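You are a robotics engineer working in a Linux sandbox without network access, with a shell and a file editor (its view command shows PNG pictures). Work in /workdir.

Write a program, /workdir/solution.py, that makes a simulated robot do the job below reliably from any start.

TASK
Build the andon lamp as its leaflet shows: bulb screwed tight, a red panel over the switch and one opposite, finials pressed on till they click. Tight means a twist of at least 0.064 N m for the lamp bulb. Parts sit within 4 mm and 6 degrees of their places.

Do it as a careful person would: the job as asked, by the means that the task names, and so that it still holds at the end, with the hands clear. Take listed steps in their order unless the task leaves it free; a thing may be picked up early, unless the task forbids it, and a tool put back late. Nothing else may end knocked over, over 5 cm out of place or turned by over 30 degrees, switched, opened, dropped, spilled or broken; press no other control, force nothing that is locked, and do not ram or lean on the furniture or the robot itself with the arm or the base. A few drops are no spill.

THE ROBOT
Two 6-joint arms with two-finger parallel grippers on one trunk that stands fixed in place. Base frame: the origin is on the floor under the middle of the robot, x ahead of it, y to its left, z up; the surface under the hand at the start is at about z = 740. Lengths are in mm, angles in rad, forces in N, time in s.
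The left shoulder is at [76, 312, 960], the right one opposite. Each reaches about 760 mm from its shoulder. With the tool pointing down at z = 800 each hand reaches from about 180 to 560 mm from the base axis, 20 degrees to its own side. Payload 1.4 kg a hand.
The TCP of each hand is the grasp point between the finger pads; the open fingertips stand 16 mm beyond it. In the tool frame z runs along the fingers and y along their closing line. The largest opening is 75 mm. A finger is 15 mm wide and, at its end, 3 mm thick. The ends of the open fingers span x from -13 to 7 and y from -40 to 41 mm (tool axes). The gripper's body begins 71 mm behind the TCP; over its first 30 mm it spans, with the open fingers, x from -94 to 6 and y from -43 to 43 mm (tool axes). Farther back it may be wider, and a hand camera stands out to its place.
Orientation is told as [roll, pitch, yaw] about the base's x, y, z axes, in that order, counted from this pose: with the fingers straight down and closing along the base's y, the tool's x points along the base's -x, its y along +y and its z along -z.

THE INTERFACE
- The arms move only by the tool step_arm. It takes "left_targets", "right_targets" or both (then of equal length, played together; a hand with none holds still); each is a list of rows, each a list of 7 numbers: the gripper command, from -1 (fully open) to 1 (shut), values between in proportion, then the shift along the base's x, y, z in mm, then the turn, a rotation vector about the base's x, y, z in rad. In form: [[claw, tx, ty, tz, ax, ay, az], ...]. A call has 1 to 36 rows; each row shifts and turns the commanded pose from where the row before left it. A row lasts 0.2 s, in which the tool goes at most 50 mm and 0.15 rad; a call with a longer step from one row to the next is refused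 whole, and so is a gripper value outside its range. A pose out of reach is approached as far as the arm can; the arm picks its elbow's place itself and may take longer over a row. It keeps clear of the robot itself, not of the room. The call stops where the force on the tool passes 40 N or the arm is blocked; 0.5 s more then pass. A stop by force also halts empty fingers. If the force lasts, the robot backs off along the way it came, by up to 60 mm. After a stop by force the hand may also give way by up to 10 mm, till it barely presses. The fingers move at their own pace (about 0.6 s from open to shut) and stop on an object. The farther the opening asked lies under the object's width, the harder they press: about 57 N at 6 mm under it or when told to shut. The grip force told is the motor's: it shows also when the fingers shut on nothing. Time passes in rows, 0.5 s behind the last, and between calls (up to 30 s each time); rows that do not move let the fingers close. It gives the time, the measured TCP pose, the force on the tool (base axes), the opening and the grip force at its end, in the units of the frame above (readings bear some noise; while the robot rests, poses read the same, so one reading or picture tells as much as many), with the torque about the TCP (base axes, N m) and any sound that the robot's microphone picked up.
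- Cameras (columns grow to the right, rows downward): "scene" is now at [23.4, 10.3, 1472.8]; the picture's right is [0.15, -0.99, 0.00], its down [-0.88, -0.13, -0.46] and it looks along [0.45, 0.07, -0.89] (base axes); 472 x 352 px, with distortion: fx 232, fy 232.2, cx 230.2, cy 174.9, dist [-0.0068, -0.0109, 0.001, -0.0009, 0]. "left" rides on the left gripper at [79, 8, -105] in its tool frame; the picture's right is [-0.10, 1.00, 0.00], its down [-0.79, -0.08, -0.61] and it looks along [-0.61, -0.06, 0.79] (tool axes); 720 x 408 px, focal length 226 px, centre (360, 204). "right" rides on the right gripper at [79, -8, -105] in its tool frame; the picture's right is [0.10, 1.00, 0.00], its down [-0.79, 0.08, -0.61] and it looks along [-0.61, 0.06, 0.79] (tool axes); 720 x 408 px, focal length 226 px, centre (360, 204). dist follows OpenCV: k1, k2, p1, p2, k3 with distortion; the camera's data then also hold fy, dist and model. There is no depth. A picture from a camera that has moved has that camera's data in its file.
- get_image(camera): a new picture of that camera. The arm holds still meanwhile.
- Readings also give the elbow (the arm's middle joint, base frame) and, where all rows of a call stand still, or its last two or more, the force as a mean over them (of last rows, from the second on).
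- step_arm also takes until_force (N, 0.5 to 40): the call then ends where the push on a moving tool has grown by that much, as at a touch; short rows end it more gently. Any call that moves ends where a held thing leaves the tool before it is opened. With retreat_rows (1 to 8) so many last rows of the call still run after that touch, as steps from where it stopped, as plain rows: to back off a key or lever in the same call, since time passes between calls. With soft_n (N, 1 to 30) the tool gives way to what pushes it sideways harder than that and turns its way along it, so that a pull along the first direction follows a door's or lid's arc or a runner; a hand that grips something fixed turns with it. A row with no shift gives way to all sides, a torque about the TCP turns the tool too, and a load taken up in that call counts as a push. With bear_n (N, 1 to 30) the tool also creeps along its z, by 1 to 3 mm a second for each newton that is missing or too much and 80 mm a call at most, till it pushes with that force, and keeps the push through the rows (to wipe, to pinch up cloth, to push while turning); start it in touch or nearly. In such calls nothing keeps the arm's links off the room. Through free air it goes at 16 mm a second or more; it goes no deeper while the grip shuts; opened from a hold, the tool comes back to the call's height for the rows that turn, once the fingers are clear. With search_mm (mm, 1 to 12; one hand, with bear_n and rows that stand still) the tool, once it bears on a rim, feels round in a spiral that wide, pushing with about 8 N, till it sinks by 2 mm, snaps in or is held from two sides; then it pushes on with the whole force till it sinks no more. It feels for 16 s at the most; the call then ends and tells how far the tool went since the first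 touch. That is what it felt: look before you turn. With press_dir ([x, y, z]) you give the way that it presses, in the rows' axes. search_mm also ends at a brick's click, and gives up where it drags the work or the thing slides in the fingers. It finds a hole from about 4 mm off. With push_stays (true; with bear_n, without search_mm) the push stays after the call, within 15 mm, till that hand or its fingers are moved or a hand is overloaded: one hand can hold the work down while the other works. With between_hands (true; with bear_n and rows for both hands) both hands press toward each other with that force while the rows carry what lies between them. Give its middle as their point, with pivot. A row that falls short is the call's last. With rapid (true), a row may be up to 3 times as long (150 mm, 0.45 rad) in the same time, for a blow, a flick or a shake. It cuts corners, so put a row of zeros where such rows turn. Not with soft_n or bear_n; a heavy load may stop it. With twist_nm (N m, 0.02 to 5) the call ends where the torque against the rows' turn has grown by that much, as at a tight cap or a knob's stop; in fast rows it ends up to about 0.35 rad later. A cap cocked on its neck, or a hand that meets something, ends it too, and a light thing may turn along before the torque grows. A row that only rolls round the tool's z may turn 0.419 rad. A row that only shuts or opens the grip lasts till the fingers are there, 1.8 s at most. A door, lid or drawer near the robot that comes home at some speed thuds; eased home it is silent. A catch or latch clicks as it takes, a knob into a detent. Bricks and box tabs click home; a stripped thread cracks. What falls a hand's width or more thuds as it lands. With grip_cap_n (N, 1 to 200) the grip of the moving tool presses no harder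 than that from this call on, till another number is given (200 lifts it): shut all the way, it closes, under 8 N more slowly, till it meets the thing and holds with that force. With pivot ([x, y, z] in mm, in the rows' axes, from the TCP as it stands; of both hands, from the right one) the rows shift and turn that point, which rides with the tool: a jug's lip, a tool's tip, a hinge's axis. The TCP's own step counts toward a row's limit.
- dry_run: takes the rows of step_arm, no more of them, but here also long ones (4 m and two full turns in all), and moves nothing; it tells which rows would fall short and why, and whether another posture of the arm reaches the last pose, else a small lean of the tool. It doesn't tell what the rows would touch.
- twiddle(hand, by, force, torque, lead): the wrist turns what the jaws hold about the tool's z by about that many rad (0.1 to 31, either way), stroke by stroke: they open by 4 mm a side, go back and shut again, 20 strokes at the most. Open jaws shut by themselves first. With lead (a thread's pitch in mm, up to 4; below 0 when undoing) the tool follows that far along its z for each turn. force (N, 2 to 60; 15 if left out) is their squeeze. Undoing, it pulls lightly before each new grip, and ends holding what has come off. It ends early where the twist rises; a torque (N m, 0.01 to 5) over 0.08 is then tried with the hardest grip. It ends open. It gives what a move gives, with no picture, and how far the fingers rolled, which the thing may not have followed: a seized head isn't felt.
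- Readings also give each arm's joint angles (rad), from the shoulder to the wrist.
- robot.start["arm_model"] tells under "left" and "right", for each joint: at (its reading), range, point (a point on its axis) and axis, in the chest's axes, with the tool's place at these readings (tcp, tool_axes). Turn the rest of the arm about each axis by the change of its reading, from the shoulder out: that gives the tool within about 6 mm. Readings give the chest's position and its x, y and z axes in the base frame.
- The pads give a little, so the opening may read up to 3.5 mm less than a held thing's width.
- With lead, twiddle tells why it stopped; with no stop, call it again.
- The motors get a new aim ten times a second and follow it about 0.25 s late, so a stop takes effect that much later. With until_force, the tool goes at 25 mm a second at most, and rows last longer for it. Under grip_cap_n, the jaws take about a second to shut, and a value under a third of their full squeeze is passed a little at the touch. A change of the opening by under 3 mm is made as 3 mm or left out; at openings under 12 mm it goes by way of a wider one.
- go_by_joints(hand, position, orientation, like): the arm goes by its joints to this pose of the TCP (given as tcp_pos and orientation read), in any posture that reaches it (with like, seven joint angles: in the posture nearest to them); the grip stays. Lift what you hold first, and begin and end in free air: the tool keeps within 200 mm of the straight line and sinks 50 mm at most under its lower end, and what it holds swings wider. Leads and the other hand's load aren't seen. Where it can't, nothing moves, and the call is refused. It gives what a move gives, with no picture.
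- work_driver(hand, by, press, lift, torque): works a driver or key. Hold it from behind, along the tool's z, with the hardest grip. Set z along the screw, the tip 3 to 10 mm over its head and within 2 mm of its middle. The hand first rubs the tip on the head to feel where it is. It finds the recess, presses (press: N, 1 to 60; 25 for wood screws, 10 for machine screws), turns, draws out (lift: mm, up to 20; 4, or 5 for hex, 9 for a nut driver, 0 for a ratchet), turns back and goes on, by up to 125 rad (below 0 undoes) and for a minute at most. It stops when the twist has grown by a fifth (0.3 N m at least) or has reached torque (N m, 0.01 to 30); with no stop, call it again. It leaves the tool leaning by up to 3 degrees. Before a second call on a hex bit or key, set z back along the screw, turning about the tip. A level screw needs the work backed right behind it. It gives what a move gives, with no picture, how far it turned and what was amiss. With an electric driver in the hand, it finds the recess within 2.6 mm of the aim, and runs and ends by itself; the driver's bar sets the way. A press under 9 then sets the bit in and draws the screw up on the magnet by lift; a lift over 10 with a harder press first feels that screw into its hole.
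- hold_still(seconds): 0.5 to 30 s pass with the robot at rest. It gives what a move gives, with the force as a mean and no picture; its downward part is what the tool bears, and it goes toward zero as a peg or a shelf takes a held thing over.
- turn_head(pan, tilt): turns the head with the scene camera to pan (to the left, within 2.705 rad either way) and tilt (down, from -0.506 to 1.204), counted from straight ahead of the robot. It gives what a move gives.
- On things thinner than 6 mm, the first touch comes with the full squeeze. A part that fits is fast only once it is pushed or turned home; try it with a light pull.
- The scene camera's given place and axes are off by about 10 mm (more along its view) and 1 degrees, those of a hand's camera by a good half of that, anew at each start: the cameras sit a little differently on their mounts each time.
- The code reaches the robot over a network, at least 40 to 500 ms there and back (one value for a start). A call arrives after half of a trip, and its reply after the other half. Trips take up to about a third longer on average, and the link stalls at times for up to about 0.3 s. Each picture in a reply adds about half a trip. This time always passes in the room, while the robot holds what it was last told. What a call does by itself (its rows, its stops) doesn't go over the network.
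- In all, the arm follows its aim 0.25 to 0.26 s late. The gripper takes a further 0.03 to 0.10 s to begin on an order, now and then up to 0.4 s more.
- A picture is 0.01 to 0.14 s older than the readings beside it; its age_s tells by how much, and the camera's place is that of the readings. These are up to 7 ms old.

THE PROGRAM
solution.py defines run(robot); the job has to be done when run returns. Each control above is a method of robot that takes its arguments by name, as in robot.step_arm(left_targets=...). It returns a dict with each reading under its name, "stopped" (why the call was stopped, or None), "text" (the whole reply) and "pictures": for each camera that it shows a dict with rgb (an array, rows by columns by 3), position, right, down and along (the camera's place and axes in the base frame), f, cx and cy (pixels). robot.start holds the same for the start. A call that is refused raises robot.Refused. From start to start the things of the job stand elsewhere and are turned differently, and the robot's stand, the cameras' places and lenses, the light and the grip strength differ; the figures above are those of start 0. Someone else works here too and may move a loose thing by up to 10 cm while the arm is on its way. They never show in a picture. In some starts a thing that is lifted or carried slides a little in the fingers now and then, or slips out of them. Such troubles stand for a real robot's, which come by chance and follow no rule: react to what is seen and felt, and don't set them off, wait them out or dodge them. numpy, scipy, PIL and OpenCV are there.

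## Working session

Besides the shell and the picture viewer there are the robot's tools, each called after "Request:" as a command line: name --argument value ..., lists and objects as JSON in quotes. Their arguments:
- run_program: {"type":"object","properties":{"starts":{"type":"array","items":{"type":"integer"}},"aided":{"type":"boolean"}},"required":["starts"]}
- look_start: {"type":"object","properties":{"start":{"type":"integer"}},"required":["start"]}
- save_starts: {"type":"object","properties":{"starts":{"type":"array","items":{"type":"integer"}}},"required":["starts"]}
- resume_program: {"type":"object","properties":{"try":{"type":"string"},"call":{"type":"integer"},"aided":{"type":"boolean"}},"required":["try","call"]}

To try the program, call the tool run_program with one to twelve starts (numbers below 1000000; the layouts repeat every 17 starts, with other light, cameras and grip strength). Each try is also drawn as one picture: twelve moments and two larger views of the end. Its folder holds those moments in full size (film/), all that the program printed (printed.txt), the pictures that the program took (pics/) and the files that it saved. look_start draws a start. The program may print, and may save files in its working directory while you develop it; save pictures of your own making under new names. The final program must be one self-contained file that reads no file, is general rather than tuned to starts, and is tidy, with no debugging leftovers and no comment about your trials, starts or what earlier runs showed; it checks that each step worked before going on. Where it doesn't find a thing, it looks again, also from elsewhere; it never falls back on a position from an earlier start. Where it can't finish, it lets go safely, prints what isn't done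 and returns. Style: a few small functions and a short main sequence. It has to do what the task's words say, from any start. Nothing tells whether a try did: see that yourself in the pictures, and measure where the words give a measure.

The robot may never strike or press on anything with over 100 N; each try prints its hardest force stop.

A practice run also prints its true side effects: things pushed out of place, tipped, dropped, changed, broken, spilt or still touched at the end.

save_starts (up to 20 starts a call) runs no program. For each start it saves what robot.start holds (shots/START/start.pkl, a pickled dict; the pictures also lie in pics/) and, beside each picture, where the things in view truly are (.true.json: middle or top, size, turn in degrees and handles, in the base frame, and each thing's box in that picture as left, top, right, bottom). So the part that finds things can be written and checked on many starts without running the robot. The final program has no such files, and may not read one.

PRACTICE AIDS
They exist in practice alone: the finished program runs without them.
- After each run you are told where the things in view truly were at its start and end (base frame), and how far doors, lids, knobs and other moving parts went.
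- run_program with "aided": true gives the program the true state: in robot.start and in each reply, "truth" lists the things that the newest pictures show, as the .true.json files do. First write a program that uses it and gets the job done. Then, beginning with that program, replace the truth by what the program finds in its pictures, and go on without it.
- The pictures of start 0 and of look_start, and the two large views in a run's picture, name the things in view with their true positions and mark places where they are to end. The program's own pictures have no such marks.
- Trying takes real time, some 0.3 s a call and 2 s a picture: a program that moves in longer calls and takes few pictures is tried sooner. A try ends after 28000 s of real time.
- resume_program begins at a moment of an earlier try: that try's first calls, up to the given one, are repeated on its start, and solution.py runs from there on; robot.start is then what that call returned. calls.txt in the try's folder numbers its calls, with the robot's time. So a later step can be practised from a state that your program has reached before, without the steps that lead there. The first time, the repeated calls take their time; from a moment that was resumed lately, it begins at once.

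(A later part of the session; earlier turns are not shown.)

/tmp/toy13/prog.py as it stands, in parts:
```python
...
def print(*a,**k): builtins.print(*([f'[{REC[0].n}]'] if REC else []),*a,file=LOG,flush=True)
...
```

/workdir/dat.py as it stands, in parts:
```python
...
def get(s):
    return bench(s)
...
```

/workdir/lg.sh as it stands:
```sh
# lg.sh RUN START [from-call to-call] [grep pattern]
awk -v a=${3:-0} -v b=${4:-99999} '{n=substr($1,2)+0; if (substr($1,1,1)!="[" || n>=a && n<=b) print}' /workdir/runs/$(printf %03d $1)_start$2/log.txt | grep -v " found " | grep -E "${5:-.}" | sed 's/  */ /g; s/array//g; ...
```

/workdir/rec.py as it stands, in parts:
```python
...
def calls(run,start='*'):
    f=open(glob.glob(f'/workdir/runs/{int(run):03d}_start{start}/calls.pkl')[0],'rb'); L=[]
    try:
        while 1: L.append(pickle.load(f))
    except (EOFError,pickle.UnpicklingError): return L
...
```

```bash
cd /workdir && cat src/e_arm.py src/k_seats.py
```

```text
# ---------------------------------------------------------------- one arm

OPEN = 75.0
SHAKE = np.outer([20, -17, 14, -11, 8, -5, 2, 0], [0.6, 1.7, -1.2, 1.2, 1, 0.9]) / 1000
# Errors of an arm: its stand, joint zeros, sag per joint, tool offset, and play in the joints.
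STAND, ZERO, SAG, TIP, PLAY = (slice(6 * i, 6 * i + 6) for i in range(5))
ERROR_SPREAD = np.r_[15, 15, 10, np.array([10, 10, 12, 5, 4, 3, 50, 45, 50, 1, 4, 4, 7, 4, 1]) / 1000,
                     0.6, 0.6, 0.6, np.array([3, 3, 3, 2.6, 1.1, 1, 1.5, 2, 1.6]) / 1000]
STIFFNESS = np.array([80, 80, 80, 10, 10, 10]) * 1000.0
USUAL_SAG, BACKLASH = np.array([[0, 8, 4, 10, 0, 0], [0, 0, 0, 1.8, 2.6, 0.8]]) / 1000


class Setback(Exception):
    """A step did not work out, and may be tried again."""


def gravity_loads(side, q):
    """Roughly how hard gravity turns each joint, on a scale of one."""
    def height(angles):
        return apply_each(links(side, angles)[2], np.array([-40.0, 0, -110]))[..., 2]

    sinking = (height(q)[..., None] - height(q[..., None, :] + 1e-4 * np.eye(6))) / 1e-4
    return sinking / [400, 400, 250, 130, 60, 20]


def apply_each(T, points):
    return (T[..., :3, :3] @ points[..., None])[..., 0] + T[..., :3, 3]


def foot_of(part, T):
    return apply(T, part.shape.points[:, 2].min() * Z)


def claw_for(width):
    return float(np.clip(1 - 2 * width / OPEN, -1, 1))


def paces(rows):
    """Shares of the way after each row of a move that starts and ends gently."""
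    count = int(rows) + 3 if rows > 0.5 else 1
    pace = np.minimum(np.arange(1, count + 1), np.arange(count, 0, -1)).clip(0, 3)
    return np.cumsum(pace) / pace.sum()


class Arm:
    """Moves one arm, and keeps an estimate of how its true pose differs from its readings."""

    def __init__(self, robot, name):
        self.robot, self.name, self.side = robot, name, 1 if name == "left" else -1
        self.stand = np.eye(4)
        self.errors, self.cover = np.zeros(30), np.diag(ERROR_SPREAD ** 2)
        right, along = (unit(np.array([a, b * self.side, c])) * s for a, b, c, s in
                        ((-0.098, 0.995, 0, self.side), (-0.609, -0.06, 0.791, 1)))
        self.mount = frame(right, np.cross(along, right), along, [79, 8 * self.side, -104.5])
        self.fingers = [Shape(finger_solids(s, s == self.side)) for s in (1, -1)]
        self.palm = Shape(palm_solids(self.side))
        self.held, self.claw, self.heard = None, -1.0, ""
        self.refused, self.balked = [], []
        self.read(robot.start)
        self.aim = self.seen_at = self.q

    def read(self, reply):
        tool = pose(reply[self.name + "_tcp_pos"],
                    Rotation.from_euler("xyz", reply[self.name + "_orientation"]).as_rotvec())
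        self.q = joint_angles(self.side, tool @ TOOL_DOWN)
        self.width, self.reply = reply[self.name + "_grip_width"], reply
        self.heard += reply.get("heard", "")
        self.force, self.torque = (np.array(reply[self.name + key]) for key in ("_ft_force", "_torque"))

    def slack(self, q, errors):
        load = gravity_loads(self.side, q)
        return errors[ZERO] + errors[PLAY] + (USUAL_SAG + errors[SAG]) * load + BACKLASH * np.tanh(8 * load)

    def frames(self, q, errors=None):
        """True poses of forearm, wrist and tool in the world, at readings q."""
        e = self.errors if errors is None else errors
        forearm, wrist, tool = links(self.side, q + self.slack(q, e))
        return pose(*e[STAND].reshape(2, 3)) @ self.stand @ np.stack(
            [forearm, wrist, tool @ pose(*e[TIP].reshape(2, 3))], -3)

    @property
    def tool(self):
        return self.frames(self.q)[2]

    def angles(self, T):
        """Readings that put the tool at the poses T, and how far inside the reach they are."""
        stand, tip = (pose(*self.errors[part].reshape(2, 3)) for part in (STAND, TIP))
        true = joint_angles(self.side, inv(stand @ self.stand) @ T @ inv(tip))
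        q = true - self.slack(true - self.slack(true, self.errors), self.errors)
        missed = norm(self.frames(q)[..., 2, :3, 3] - T[..., :3, 3], axis=-1)
        return q, np.where(missed < 0.3, reach_left(q), -1)

    def rough_reach(self, T):
        q = joint_angles(self.side, inv(self.stand) @ T)
        return np.where(q[..., 2] > FOREARM_BEND + 1e-3, reach_left(q), -1)

    def doubt(self):
        """Covariance of the tool's pose, and the gain that turns a correction of it into errors."""
        kept = np.ones(30)
        kept[PLAY] = np.exp(-abs(self.q - self.seen_at).max() / 0.4 - 0.02)
        self.errors, self.seen_at = self.errors * kept, self.q
        self.cover = self.cover * np.outer(kept, kept) + np.diag((1 - kept ** 2) * ERROR_SPREAD ** 2)
        H = slopes(lambda step: self.frames(self.q, self.errors + step)[2], 30)
        spread = H @ self.cover @ H.T
        return spread, self.cover @ H.T @ inv(spread)

    def learn(self, correction, narrowing, gain):
        self.errors = self.errors + gain @ correction
        self.cover = self.cover - gain @ narrowing @ gain.T

    def hand(self, width=None):
        """The gripper's bodies in the tool's frame."""
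        half = (self.width if width is None else width) / 2
        return [(self.fingers[0], pose(half * Y)), (self.fingers[1], pose(-half * Y)),
                (self.palm, np.eye(4)), (MOTOR, np.eye(4))]

    def lost_hold(self):
        return self.held is not None and self.width < max(self.grip - 9, min(self.grip / 2, 9))

    def picture(self):
        return View(self.robot.get_image(camera=self.name)["pictures"][self.name])

    def steps(self, path):
        tools = links(self.side, np.array(path))[2]
        return np.array([gap(a, b) for a, b in zip(tools, tools[1:])])

    def play(self, path, **options):
        """Sends joint angles as rows."""
        stops = [self.aim, *np.clip(path, LOWEST, HIGHEST)]
        steps = self.steps(stops)
        counts = np.maximum(norm(steps[:, :3], axis=1) / 48, norm(steps[:, 3:], axis=1) / 0.14).astype(int) + 1
        path = [q for a, b, n in zip(stops, stops[1:], counts) for q in np.linspace(a, b, n + 1)[1:]]
        for first in range(0, len(path), 36):
            part = np.array(path[first:first + 36])
            rows = [[self.claw, *map(float, step)] for step in self.steps(np.r_[[self.aim], part])]
            self.read(self.robot.step_arm(**{self.name + "_targets": rows}, **options))
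            self.aim = part[-1]
            short = "out of reach" in self.reply["text"]
            if "robot's body" in self.reply["text"] or "leant on" in self.reply["text"]:
                self.refused.append(path[-1])
            if self.reply["stopped"] or short or self.lost_hold() or abs(self.q - self.aim)[:3].max() > 0.3:
                self.aim = self.q
                raise Setback(f"the {self.name} arm was stopped: {self.reply['stopped'] or 'it fell short'}")

    def eased(self, start, end, speed):
        """Joint angles for each row of a smooth move at about this many mm a second."""
        steps = self.steps(np.linspace(start, end, 11))
        rows = 10 * max(norm(steps[:, :3], axis=1).max() / min(0.2 * speed, 45),
                        norm(steps[:, 3:], axis=1).max() / min(0.001 * speed, 0.135))
        return list(start + np.outer(paces(rows), end - start))

    def move(self, stops, shake=True):
        """Moves through joint angles in free air; a fading shake at the end frees the joints of their friction."""
        path = [q for a, b in zip([self.aim] + list(stops), stops) for q in self.eased(a, b, 200)]
        self.play(path + list(path[-1] + SHAKE) * shake)
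        if shake:
            self.aim = self.q

    def reachable(self, T, margin=-0.04):
        """Readings for the poses T; to spare the wrist, the tool leans about its point or the foot of what it holds."""
        q, reach = self.angles(T)
        point = pose(foot_of(self.held, self.held.pose)) if self.held else np.eye(4)
        for _ in range(3):
            excess = (q[..., 3:4] - HIGHEST[3] + 0.025).clip(0, 0.1)
            if excess.any():
                T, axes = T @ point, self.frames(q)[..., 1, :3, 1]
                T[..., :3, :3] = Rotation.from_rotvec(-0.6 * excess * axes).as_matrix() @ T[..., :3, :3]
                T = T @ inv(point)
                q, reach = self.angles(T)
        if np.min(reach) < margin:
            raise Setback(f"out of the {self.name} arm's reach")
        return q

    def glide(self, T, shake=False, speed=80):
        """Moves the tool's aim straight to a pose."""
        start = self.frames(self.aim)[2]
        step = gap(start, T)
        shares = paces(5 * norm(step * [1, 1, 1, 150, 150, 150]) / speed)
        path = list(self.reachable(np.array([nudged(start, share * step) for share in shares])))
        self.play(path + list(path[-1] + SHAKE) if shake else path)

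    def settle(self, T, tolerance=1.0, tries=2):
        """Brings the tool straight to a pose in free air, as exactly as it can."""
        for _ in range(tries):
            self.glide(T, shake=True)
            self.aim, miss = self.q, gap(self.tool, T)
            if norm(miss[:3] * [1, 1, 0.5]) < tolerance:
                break

    def softness(self, q, point):
        """How far each joint gives at readings q[n], for each newton with which a point of the tool pushes."""
        moved = apply_each(self.frames(q[:, None] + 1e-4 * np.eye(7, 6, -1))[:, :, 2], point)
        return (moved[:, 1:] - moved[:, :1]) / 1e-4 / STIFFNESS[:, None]

    def strength(self, q):
        """How hard the fingertips can press down at readings q[n], before the aim leads too far for the robot."""
        pushes = np.arange(2, 46, 2)
        aims = q - np.multiply.outer(pushes, self.softness(q, 13 * Z)[..., 2])
        tool, led = links(self.side, q)[2], links(self.side, aims)[2]
        near = (norm((led - tool)[..., :3, 3], axis=-1) < 138) & ((led * tool)[..., :3, :3].sum((-1, -2)) > 1 + 2 * np.cos(0.46))
        return 2 * np.cumprod(near & (reach_left(aims) > -0.01), axis=0).sum(0)

    def feel(self, T, point, steps, **options):
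        """Works the tool through small steps about the pose T, with the joints trembling against their friction.

        Each step tells its number of rows, and the shift, the turn about the point and the push at the point
        that are reached by then.  The aim leads the soft joints by as much as they give under that push.
        """
        ends = np.cumsum([step[0] for step in steps])
        rows = np.arange(1, ends[-1] + 1)
        values = np.array([np.interp(rows, ends, column) for column in np.array([np.r_[s[1:]] for s in steps]).T]).T
        q = self.reachable(np.array([pose(point + v[:3], v[3:6]) @ pose(-point) @ T for v in values]), -0.12)
        give = np.einsum("njk,nk->nj", self.softness(q, apply(inv(T), point)), values[:, 6:])
        tremble = np.outer((-1) ** rows * np.minimum(1, (ends[-1] - rows) / 4), 0.7 * SHAKE[0])
        self.play(q + give + tremble, **options)

    def set_fingers(self, width, **options):
        self.claw = claw_for(width)
        self.play([self.aim], **options)


# ---------------------------------------------------------------- the lamp as the leaflet shows it

POST_FOOT, POST_TOP = BASE_TOP - 19.6, BASE_TOP + 125.2


class Seat:
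    """Where a part belongs on the base.

    The part begins to go in at the height entry above that place, and is let go at one of the drops.
    A part with no lead-in goes in corner first: slopes tell how it leans for that, along x and y.
    """

    def __init__(self, base, kind, place, entry, across=False, drops=(0,), posts=(), slopes=(0, 0)):
        self.base, self.kind, self.entry, self.drops, self.posts = base, kind, entry, drops, posts
        self.local, self.slopes = pose(place, across * np.pi / 2 * Z), np.array([*slopes, 0])
        self.part, self.fast = None, kind not in ("bulb", "finial")

    @property
    def pose(self):
        """The seat follows the base, and the posts that it rests on."""
        T = self.base.pose @ self.local
        if not self.posts or not all(seat.part for seat in self.posts):
            return T
        tops = np.array([apply(seat.part.pose, 70 * Z) for seat in self.posts])
        ought = np.array([apply(seat.pose, 70 * Z) for seat in self.posts])
        span, usual = tops[-1] - tops[0], ought[-1] - ought[0]
        return nudged(T, np.r_[(tops - ought).mean(0)[:2], 0, 0, 0, np.cross(usual, span)[2] / 110 ** 2])

    def aside(self):
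        """A panel waits a little inward of its seat, clear of the pins."""
        return -14 * unit((self.pose - self.base.pose)[:3, 3] * [1, 1, 0]) * ("panel" in self.kind)

    def best_move(self, bench, part, options):
        return cheapest(best_move(bench, part, options, alike(self.kind, raised(self.pose, drop)),
                                  self.entry + HOVER - drop, 3 * rank) for rank, drop in enumerate(self.drops))


def lamp_seats(base):
    """All seats in the order of the leaflet."""
    seat = functools.partial(Seat, base)
    posts = {(a, b): seat("post", (55 * a, 55 * b, POST_FOOT + 88), 19.6, slopes=(0.07, 0.07)) for a, b in CORNERS}
    seats = [seat("battery", (0, 0, POCKET_FLOOR + 8.1), 16.5, True, (7, 10), slopes=(0.045, 0.03)),
             seat("holder", (0, 0, RECESS_FLOOR + 15.5), 5.6, slopes=(0.028, 0.028)),
             seat("bulb", (0, 0, RECESS_FLOOR + 31 + 18), 13.3, slopes=(0.1, 0.1)), *posts.values()]

    def sides(kind, height, entry, across, drop):
        way = np.array([across, not across])
        return [seat(kind, (*(55 * s * way), height), entry, across, (0, drop),
                     [posts[(s, t) if across else (t, s)] for t in (1, -1)], 0.07 * ~way * ("panel" in kind))
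                for s in (1, -1)]

    seats += sides("red panel", BASE_TOP + 62.5, 124.5, True, 20) + sides("cream panel", BASE_TOP + 62.5, 124.5, False, 20)
    seats += sides("plain rail", POST_TOP + 5.5, 31.5, False, 18) + sides("lipped rail", POST_TOP + 11, 20.5, True, 13)
    return seats + [seat("finial", (55 * a, 55 * b, POST_TOP + 23 + 9.1), 8.5, posts=[post])
                    for (a, b), post in posts.items()]
```

```bash
cd /workdir && W=230 ./lg.sh 28 81 60 160
```

```text
[60] examined lipped rail [-57 482 -0] [(np.float64(0.69), 199)] (([-57., 483., -1]), 0, False, 2, np.float64(0.96), np.float64(0.59), (([-0.3, 0.4, 1.4]), 31.0, 0))
[62] examined lipped rail [-57 483 -1] [(np.float64(0.69), 201), (np.float64(0.7), 173)] (([-56., 482., -0]), 0, True, 0, np.float64(0.9), np.float64(0.64), (([-0.6, 0.5, 0.3]), 31.0, 0))
[65] examined finial [-95 -270 9] [(np.float64(0.71), 163)] (([-95., -271., 9]), 0, True, 0, np.float64(0.96), np.float64(0.62), (([205.7, 82.7, -0.2]), -135.0, 0))
[68] examined finial [-95 -271 9] [(np.float64(0.71), 163), (np.float64(0.6), 156)] (([-95., -271., 9]), 0, True, 0, np.float64(0.88), np.float64(0.57), (([205.8, 82.7, -0.2]), -135.0, 0))
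[70] examined finial [-168 -186 9] [(np.float64(0.57), 155)] (([-168., -187., 9]), 0, True, 0, np.float64(0.69), np.float64(0.41), (([279.1, -1.3, -0.1]), -135.0, 0))
[72] examined finial [-168 -187 9] [(np.float64(0.57), 155), (np.float64(0.47), 155)] (([-168., -187., 9]), 0, True, 0, np.float64(0.82), np.float64(0.5), (([279 , -1.4, -0.1]), -135.0, 0))
[74] examined finial [-153 -417 9] [(np.float64(0.55), 158)] (([-153., -416., 9]), 0, True, 0, np.float64(0.88), np.float64(0.49), (([263.7, 228 , -0.1]), -135.0, 0))
[76] examined finial [-153 -416 9] [(np.float64(0.55), 159), (np.float64(0.69), 159)] (([-153., -417., 9]), 0, True, 0, np.float64(0.82), np.float64(0.49), (([263.8, 228.8, -0.2]), -135.0, 0))
[79] examined finial [110 -188 9] [(np.float64(0.65), 202)] (([111., -188., 9]), 0, True, 0, np.float64(0.92), np.float64(0.54), (([-0.1, -0.1, -0.1]), -135.0, 0))
[81] examined finial [111 -188 9] [(np.float64(0.65), 203), (np.float64(0.57), 248)] (([111., -188., 9]), 0, True, 0, np.float64(0.88), np.float64(0.6), (([0.2, -0 , -0.2]), -135.0, 0))
[81] panels [('r', np.float64(0.57)), ('r', np.float64(0.55)), ('c', np.float64(0.15)), ('c', np.float64(0.13))]
[81] == make room 366.7 185.818395375
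[81] == post 366.7 187.467902823
[81] move post right 3.2 [75 -170 88] to [54.6 55.2 103.7] None [45 45] 18.0
[84] seen 0.69 0.8 424 [-0 0 -0.1 0.8 0.4 -4.4]
[86] at grasp [-1.9 -2.5 -1.9 -4.7 3.4 2.1] [0.2 0.6 -1] (([0 , -0 , 0.1]), -90.0, 0)
[88] shut 18.2 18.5 53.5 [0.4 1.8 -0.3 1.3 2.3 1.5] [1.7 0 -0.2]
[91] grasp 0.7 0.68 695 [-0.2 -0.1 -0.1 1.8 0.2 -2.4] [0.1 -0.1 0.5 3.6 12.4 -2]
[91] over 0.55 (np.float64(0.78), 244) [-0.5 2.1 4.7 9.1 -5.9 4.6] lamp [-0.2 0.2 0.6] seat [0 0] [] (([-1.3, -0.1, -0.6]), -90.0, 1)
[93] near [0.8 0.2 3.6 5.2 -1 0.7] [1 -1 0]
[94] touch [1.3 -0.4 0.2 0.9 -6.6 -0.4] [4.1 5 4.9]
[95] in [-0.2 0.1 -15.3 4.4 10.5 -5.4] [3.4 2.9 0.4] [0 -10 5]
[96] down [0.7 -0.3 0.1 -1.1 -4.3 -4.9] 0.5 [2.1 3.8 3] [-10 14 -3] 
[100] check 0.62 0.77 539 [-0 0.4 -0.1 -1.7 0.9 -1.4] 0.84 561 [2.3 0.3 0.1 -1.9 48 -11.8] (([-0.2, 0 , 0.3]), -90.0, 0)
[100] == post 429.5 199.797747953
[100] move post right 2.4 [75 -230 88] to [55.2 -55 103.7] None [25 25] 18.0
[102] seen 0.66 0.71 453 [0.1 0.1 0 -0.4 0.5 -2]
[104] at grasp [-1.4 -1.1 -2 0.4 3.2 1] [-0.8 -0.3 -0.6] (([-0.1, -0.1, -0]), -90.0, 0)
[106] shut 18.2 18.5 54.1 [0.5 1 4 3.8 -2.8 -2.2] [-1.8 -0.9 -0.5]
[109] grasp 0.6 0.63 700 [1.6 0.1 1.5 -2.6 -5.1 4.5] [1.7 0 2.4 1 12.3 10.5]
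[109] over 0.68 (np.float64(0.77), 890) [2 1.2 5.6 2.6 -2.9 2.7] lamp [-0.1 0 0.3] seat [0 0] [] (([0.1, 0.2, -0.7]), -90.0, 1)
[111] near [2.7 0.4 7.8 5.8 -10.9 2.2] [1 -1 0]
[112] touch [2.3 1 0 7.6 -7.2 -4.2] [3.9 2.5 5.3]
[113] in [1.2 -0.2 -13.7 -0.7 9 -6] [1.4 -0.4 -0.7] [3 -7 2]
[114] down [1.2 0.1 0.2 -0.8 1.1 -1.8] 0.5 [6 4.6 4.7] [-10 11 3] 
[118] check 0.68 0.69 441 [0 0 0 -0.4 1.6 -0.6] 0.73 419 [1.7 0.1 -3.1 -1.8 32.5 1] (([0.2, -0.4, 0.3]), -90.0, 0)
[118] == trials 482.3 208.661914351
[118] MOVE left 4.9 [-16 0 53] [54.8 0.4 97.8] 50.0
[121] seen 0.7 0.77 346 [0.1 0.5 -0 -0.1 -26 1.4]
[123] at grasp [-0.9 0.8 0.2 1.3 -0.3 -1.5] [1.3 0.6 0.1] (([-0.1, -0.5, 0]), -90.0, 2)
[124] shut 3.4 4.0 54.5 [0 0.3 0 2.9 -6.2 -1.5] [0.9 -0.6 -0.3]
[127] grasp 0.77 0.83 452 [0.4 0.2 -0 3.5 -3.9 3.9] [1.7 0.4 -1.7 5.5 -13.2 4.6]
[127] over 0.65 (np.float64(0.55), 154) [10.5 -1 -2.9 4.4 12.4 4.8] lamp [-0.2 0.3 0.1] seat [0.1 0] [0.0, 0.56] (([-0.4, -1.3, 0.8]), -90.0, 1)
[129] grasp 0.79 0.83 443 [0.5 0.2 0 3.1 -8.2 5.1] [1.8 0.4 -1.8 5.8 -12.1 5.2]
[129] over 0.68 (np.float64(0.6), 86) [-0.3 -0.2 3.4 5.3 0.2 -0.8] lamp [-0.2 0.3 0.1] seat [0.2 -0.1] [0.0, 0.6] (([-0.3, -1.4, 1.1]), -90.0, 0)
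[132] TRIAL B 1 0 0 0 OK foot [-1.5 5.5 -6.1] rot [20 3 4] F [-4.1 0 -2.2] near [-0.8 0 0.1] err [-0.3 -1.4 1.1] J4 1.27
[135] FIXED (([-0.6, -2.2, 0.9]), -90.0, 1)
[138] TRIAL D 1 0 0 0 BAD foot [1.7 0.4 -3.5] rot [3 -3 -0] F [5.1 -1.1 4.1] near [0.4 0 -6.2] err [-0.6 -2.2 0.9] J4 1.34
[144] TRIAL E 1 0 0 0 BAD foot [-4.7 2.5 -4.5] rot [8 13 -1] F [2.7 -0.9 2.9] near [1.5 -0.2 7.6] err [-0.5 0.3 1.6] J4 1.35
[148] grasp 0.66 0.84 471 [0.3 -0.2 -0.3 1.8 -1.7 -3.6] [1.9 0.1 -5.2 1.9 67.8 0.1]
[148] over 0.67 (np.float64(0.65), 167) [12.4 0.8 1.9 2.3 -0.5 7.3] lamp [-0.8 1.8 3.2] seat [0.3 0.2] [0.0, 0.65] (([-0.1, 1.6, 1.6]), -90.0, 5)
[150] grasp 0.63 0.82 464 [0.4 -0.2 -0.2 3.2 -2.1 -5] [2.1 0.1 -5 2.2 72 1]
[150] over 0.67 (np.float64(0.51), 122) [3.7 -1.2 -0.8 -5.7 -14.7 0.5] lamp [-0.8 1.5 4.3] seat [0.4 0.1] [0.0, 0.51] (([0.1, 2 , 1.9]), -89.0, 5)
[153] TRIAL B 1 2.5 1.5 0 BAD foot [-0.3 4.1 -4.9] rot [4 11 8] F [-7.5 1.8 -4] near [-2.1 0.5 1.2] err [0.1 2 1.9] J4 1.32
[159] TRIAL D 1 2.5 1.5 0 BAD foot [5.9 1.5 -5.1] rot [-4 -5 4] F [5.6 -0.8 3.1] near [5.5 1.1 -0.3] err [-0.3 2 2] J4 1.32
```

```bash
cd /workdir && cat > t71.py <<'E'
from dbg import *
import sys
run,s=int(sys.argv[1]),int(sys.argv[2])
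C=rec.calls(run,s)
for n in range(int(sys.argv[3]),int(sys.argv[4])):
    r=C[n][2]
    T=r.get('truth') if isinstance(r,dict) else None
    if T: print(n,C[n][0],[ (t['name'][:8],t['centre'],t['yaw'],t['tilt']) for t in T if t['centre'][2]>845])
print([t for t in T if t['centre'][2]>845][:2] if T else '')
E
python t71.py 28 81 119 175
```

```text
119 step_arm [('lamp pos', [495.0, 105.0, 855.0], -90.0, 0), ('lamp pos', [495.0, -5.0, 855.0], -90.0, 0)]
120 step_arm [('lamp pos', [495.0, 105.0, 855.0], -90.0, 0), ('lamp pos', [495.0, -5.0, 855.0], -90.0, 0)]
121 get_image [('lamp pos', [495.0, 105.0, 855.0], -90.0, 0), ('lamp pos', [495.0, -5.0, 855.0], -90.0, 0)]
122 step_arm [('lamp pos', [495.0, 105.0, 855.0], -90.0, 0), ('lamp pos', [495.0, -5.0, 855.0], -90.0, 0)]
123 step_arm [('lamp pos', [495.0, 105.0, 855.0], -90.0, 0), ('lamp pos', [495.0, -5.0, 855.0], -90.0, 0)]
124 step_arm [('lamp pos', [495.0, 105.0, 855.0], -90.0, 0), ('lamp pos', [495.0, -5.0, 855.0], -90.0, 0)]
125 step_arm [('lamp pos', [495.0, 105.0, 855.0], -90.0, 0), ('lamp pos', [495.0, -5.0, 855.0], -90.0, 0)]
126 step_arm [('lamp pos', [495.0, 105.0, 855.0], -90.0, 0), ('lamp pos', [495.0, -5.0, 855.0], -90.0, 0), ('red lamp', [484.0, 50.0, 989.0], -90.0, 1)]
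127 get_image [('lamp pos', [495.0, 105.0, 855.0], -90.0, 0), ('lamp pos', [495.0, -5.0, 855.0], -90.0, 0), ('red lamp', [484.0, 50.0, 989.0], -90.0, 1)]
128 step_arm [('lamp pos', [495.0, 105.0, 855.0], -90.0, 0), ('lamp pos', [495.0, -5.0, 855.0], -90.0, 0), ('red lamp', [495.0, 49.0, 983.0], -90.0, 0)]
129 get_image [('lamp pos', [495.0, 105.0, 855.0], -90.0, 0), ('lamp pos', [495.0, -5.0, 855.0], -90.0, 0), ('red lamp', [495.0, 49.0, 983.0], -90.0, 0)]
130 step_arm [('lamp pos', [495.0, 105.0, 855.0], -90.0, 0), ('lamp pos', [495.0, -5.0, 855.0], -90.0, 0), ('red lamp', [493.0, 51.0, 979.0], -90.0, 3)]
131 step_arm [('lamp pos', [495.0, 105.0, 855.0], -90.0, 0), ('lamp pos', [495.0, -6.0, 855.0], -90.0, 1), ('red lamp', [493.0, 50.0, 982.0], -90.0, 4)]
132 step_arm [('lamp pos', [494.0, 107.0, 855.0], -90.0, 1), ('lamp pos', [495.0, -5.0, 855.0], -90.0, 0), ('red lamp', [493.0, 52.0, 968.0], -89.0, 1)]
133 step_arm [('lamp pos', [495.0, 107.0, 855.0], -90.0, 1), ('lamp pos', [495.0, -5.0, 855.0], -90.0, 0), ('red lamp', [494.0, 52.0, 970.0], -89.0, 1)]
134 step_arm [('lamp pos', [495.0, 105.0, 855.0], -90.0, 0), ('lamp pos', [495.0, -5.0, 855.0], -90.0, 0), ('red lamp', [495.0, 51.0, 990.0], -90.0, 1)]
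135 get_image [('lamp pos', [495.0, 105.0, 855.0], -90.0, 0), ('lamp pos', [495.0, -5.0, 855.0], -90.0, 0), ('red lamp', [495.0, 51.0, 990.0], -90.0, 1)]
136 step_arm [('lamp pos', [495.0, 105.0, 855.0], -90.0, 0), ('lamp pos', [495.0, -5.0, 855.0], -90.0, 0), ('red lamp', [495.0, 53.0, 992.0], -90.0, 2)]
137 step_arm [('lamp pos', [495.0, 106.0, 855.0], -90.0, 0), ('lamp pos', [495.0, -5.0, 855.0], -90.0, 0), ('red lamp', [495.0, 54.0, 977.0], -89.0, 1)]
138 step_arm [('lamp pos', [495.0, 107.0, 855.0], -90.0, 1), ('lamp pos', [495.0, -5.0, 855.0], -90.0, 0), ('red lamp', [496.0, 52.0, 971.0], -90.0, 3)]
139 step_arm [('lamp pos', [495.0, 107.0, 855.0], -90.0, 1), ('lamp pos', [495.0, -5.0, 855.0], -90.0, 0), ('red lamp', [495.0, 52.0, 971.0], -90.0, 4)]
140 step_arm [('lamp pos', [495.0, 106.0, 855.0], -90.0, 1), ('lamp pos', [495.0, -5.0, 855.0], -90.0, 0), ('red lamp', [496.0, 51.0, 993.0], -90.0, 3)]
141 get_image [('lamp pos', [495.0, 106.0, 855.0], -90.0, 1), ('lamp pos', [495.0, -5.0, 855.0], -90.0, 0), ('red lamp', [496.0, 51.0, 993.0], -90.0, 3)]
142 step_arm [('lamp pos', [496.0, 107.0, 855.0], -90.0, 2), ('lamp pos', [495.0, -5.0, 855.0], -90.0, 0), ('red lamp', [494.0, 53.0, 978.0], -90.0, 4)]
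143 step_arm [('lamp pos', [495.0, 106.0, 855.0], -90.0, 1), ('lamp pos', [495.0, -5.0, 855.0], -90.0, 0), ('red lamp', [496.0, 51.0, 991.0], -89.0, 3)]
144 step_arm [('lamp pos', [496.0, 105.0, 855.0], -90.0, 0), ('lamp pos', [495.0, -5.0, 855.0], -90.0, 0), ('red lamp', [491.0, 56.0, 971.0], -90.0, 5)]
145 step_arm [('lamp pos', [495.0, 105.0, 855.0], -90.0, 0), ('lamp pos', [495.0, -5.0, 855.0], -90.0, 0), ('red lamp', [491.0, 55.0, 971.0], -90.0, 5)]
146 step_arm [('lamp pos', [495.0, 105.0, 855.0], -90.0, 0), ('lamp pos', [495.0, -5.0, 855.0], -90.0, 0), ('red lamp', [490.0, 56.0, 990.0], -90.0, 5)]
147 step_arm [('lamp pos', [495.0, 105.0, 855.0], -90.0, 0), ('lamp pos', [495.0, -5.0, 855.0], -90.0, 0), ('red lamp', [482.0, 53.0, 985.0], -90.0, 5)]
148 get_image [('lamp pos', [495.0, 105.0, 855.0], -90.0, 0), ('lamp pos', [495.0, -5.0, 855.0], -90.0, 0), ('red lamp', [482.0, 53.0, 985.0], -90.0, 5)]
149 step_arm [('lamp pos', [495.0, 105.0, 855.0], -90.0, 0), ('lamp pos', [495.0, -5.0, 855.0], -90.0, 0), ('red lamp', [491.0, 55.0, 988.0], -89.0, 5)]
150 get_image [('lamp pos', [495.0, 105.0, 855.0], -90.0, 0), ('lamp pos', [495.0, -5.0, 855.0], -90.0, 0), ('red lamp', [491.0, 55.0, 988.0], -89.0, 5)]
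151 step_arm [('lamp pos', [497.0, 105.0, 855.0], -90.0, 2), ('lamp pos', [495.0, -5.0, 855.0], -90.0, 0), ('red lamp', [494.0, 56.0, 979.0], -89.0, 0)]
152 step_arm [('lamp pos', [498.0, 105.0, 855.0], -90.0, 2), ('lamp pos', [495.0, -5.0, 855.0], -90.0, 0), ('red lamp', [495.0, 57.0, 985.0], -89.0, 0)]
153 step_arm [('lamp pos', [498.0, 105.0, 855.0], -90.0, 2), ('lamp pos', [495.0, -5.0, 855.0], -90.0, 0), ('red lamp', [495.0, 59.0, 971.0], -89.0, 6)]
154 step_arm [('lamp pos', [498.0, 105.0, 855.0], -90.0, 2), ('lamp pos', [495.0, -5.0, 855.0], -90.0, 0), ('red lamp', [496.0, 59.0, 973.0], -89.0, 6)]
155 step_arm [('lamp pos', [498.0, 105.0, 855.0], -90.0, 2), ('lamp pos', [495.0, -5.0, 855.0], -90.0, 0), ('red lamp', [496.0, 58.0, 993.0], -89.0, 5)]
156 get_image [('lamp pos', [498.0, 105.0, 855.0], -90.0, 2), ('lamp pos', [495.0, -5.0, 855.0], -90.0, 0), ('red lamp', [496.0, 58.0, 993.0], -89.0, 5)]
157 step_arm [('lamp pos', [495.0, 106.0, 855.0], -90.0, 1), ('lamp pos', [495.0, -5.0, 855.0], -90.0, 0), ('red lamp', [496.0, 54.0, 982.0], -89.0, 1)]
158 step_arm [('lamp pos', [495.0, 105.0, 855.0], -90.0, 0), ('lamp pos', [495.0, -5.0, 855.0], -90.0, 0), ('red lamp', [504.0, 58.0, 983.0], -89.0, 2)]
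159 step_arm [('lamp pos', [495.0, 105.0, 855.0], -90.0, 0), ('lamp pos', [495.0, -5.0, 855.0], -90.0, 0), ('red lamp', [501.0, 56.0, 970.0], -89.0, 6)]
160 step_arm [('lamp pos', [495.0, 105.0, 855.0], -90.0, 0), ('lamp pos', [495.0, -5.0, 855.0], -90.0, 0), ('red lamp', [504.0, 55.0, 973.0], -89.0, 6)]
161 step_arm [('lamp pos', [495.0, 105.0, 855.0], -90.0, 0), ('lamp pos', [495.0, -5.0, 855.0], -90.0, 0), ('red lamp', [506.0, 54.0, 1000.0], -89.0, 5)]
162 get_image [('lamp pos', [495.0, 105.0, 855.0], -90.0, 0), ('lamp pos', [495.0, -5.0, 855.0], -90.0, 0), ('red lamp', [506.0, 54.0, 1000.0], -89.0, 5)]
163 step_arm [('lamp pos', [495.0, 105.0, 855.0], -90.0, 0), ('lamp pos', [495.0, -5.0, 855.0], -90.0, 0), ('red lamp', [497.0, 48.0, 985.0], -90.0, 2)]
164 step_arm [('lamp pos', [495.0, 105.0, 855.0], -90.0, 0), ('lamp pos', [495.0, -5.0, 855.0], -90.0, 0), ('red lamp', [497.0, 49.0, 983.0], -89.0, 2)]
165 step_arm [('lamp pos', [495.0, 106.0, 855.0], -90.0, 1), ('lamp pos', [495.0, -5.0, 855.0], -90.0, 0), ('red lamp', [496.0, 51.0, 972.0], -89.0, 3)]
166 step_arm [('lamp pos', [495.0, 106.0, 855.0], -90.0, 0), ('lamp pos', [495.0, -5.0, 855.0], -90.0, 0), ('red lamp', [496.0, 50.0, 973.0], -89.0, 3)]
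167 step_arm [('lamp pos', [495.0, 106.0, 855.0], -90.0, 0), ('lamp pos', [495.0, -5.0, 855.0], -90.0, 0), ('red lamp', [497.0, 52.0, 993.0], -89.0, 3)]
168 step_arm [('lamp pos', [495.0, 105.0, 855.0], -90.0, 0), ('lamp pos', [495.0, -5.0, 855.0], -90.0, 0), ('red lamp', [481.0, 53.0, 993.0], -89.0, 4)]
169 get_image [('lamp pos', [495.0, 105.0, 855.0], -90.0, 0), ('lamp pos', [495.0, -5.0, 855.0], -90.0, 0), ('red lamp', [481.0, 53.0, 993.0], -89.0, 4)]
170 step_arm [('lamp pos', [495.0, 106.0, 855.0], -90.0, 0), ('lamp pos', [495.0, -5.0, 855.0], -90.0, 0), ('red lamp', [495.0, 50.0, 984.0], -90.0, 4)]
171 get_image [('lamp pos', [495.0, 106.0, 855.0], -90.0, 0), ('lamp pos', [495.0, -5.0, 855.0], -90.0, 0), ('red lamp', [495.0, 50.0, 984.0], -90.0, 4)]
172 step_arm [('lamp pos', [496.0, 105.0, 855.0], -90.0, 0), ('lamp pos', [495.0, -5.0, 855.0], -90.0, 0), ('red lamp', [491.0, 55.0, 984.0], -89.0, 1)]
173 step_arm [('lamp pos', [496.0, 105.0, 855.0], -90.0, 0), ('lamp pos', [495.0, -5.0, 855.0], -90.0, 0), ('red lamp', [491.0, 60.0, 971.0], -89.0, 6)]
174 step_arm [('lamp pos', [496.0, 105.0, 855.0], -90.0, 1), ('lamp pos', [495.0, -5.0, 855.0], -90.0, 0), ('red lamp', [492.0, 60.0, 974.0], -89.0, 6)]
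[{'name': 'lamp post', 'centre': [496.0, 105.0, 855.0], 'size': [19.0, 19.0, 176.0], 'yaw': -90.0, 'tilt': 1, 'foot_top_z': [767.0, 943.0]}, {'name': 'lamp post', 'centre': [495.0, -5.0, 855.0], 'size': [19.0, 19.0, 176.0], 'yaw': -90.0, 'tilt': 0, 'foot_top_z': [767.0, 943.0]}]
```

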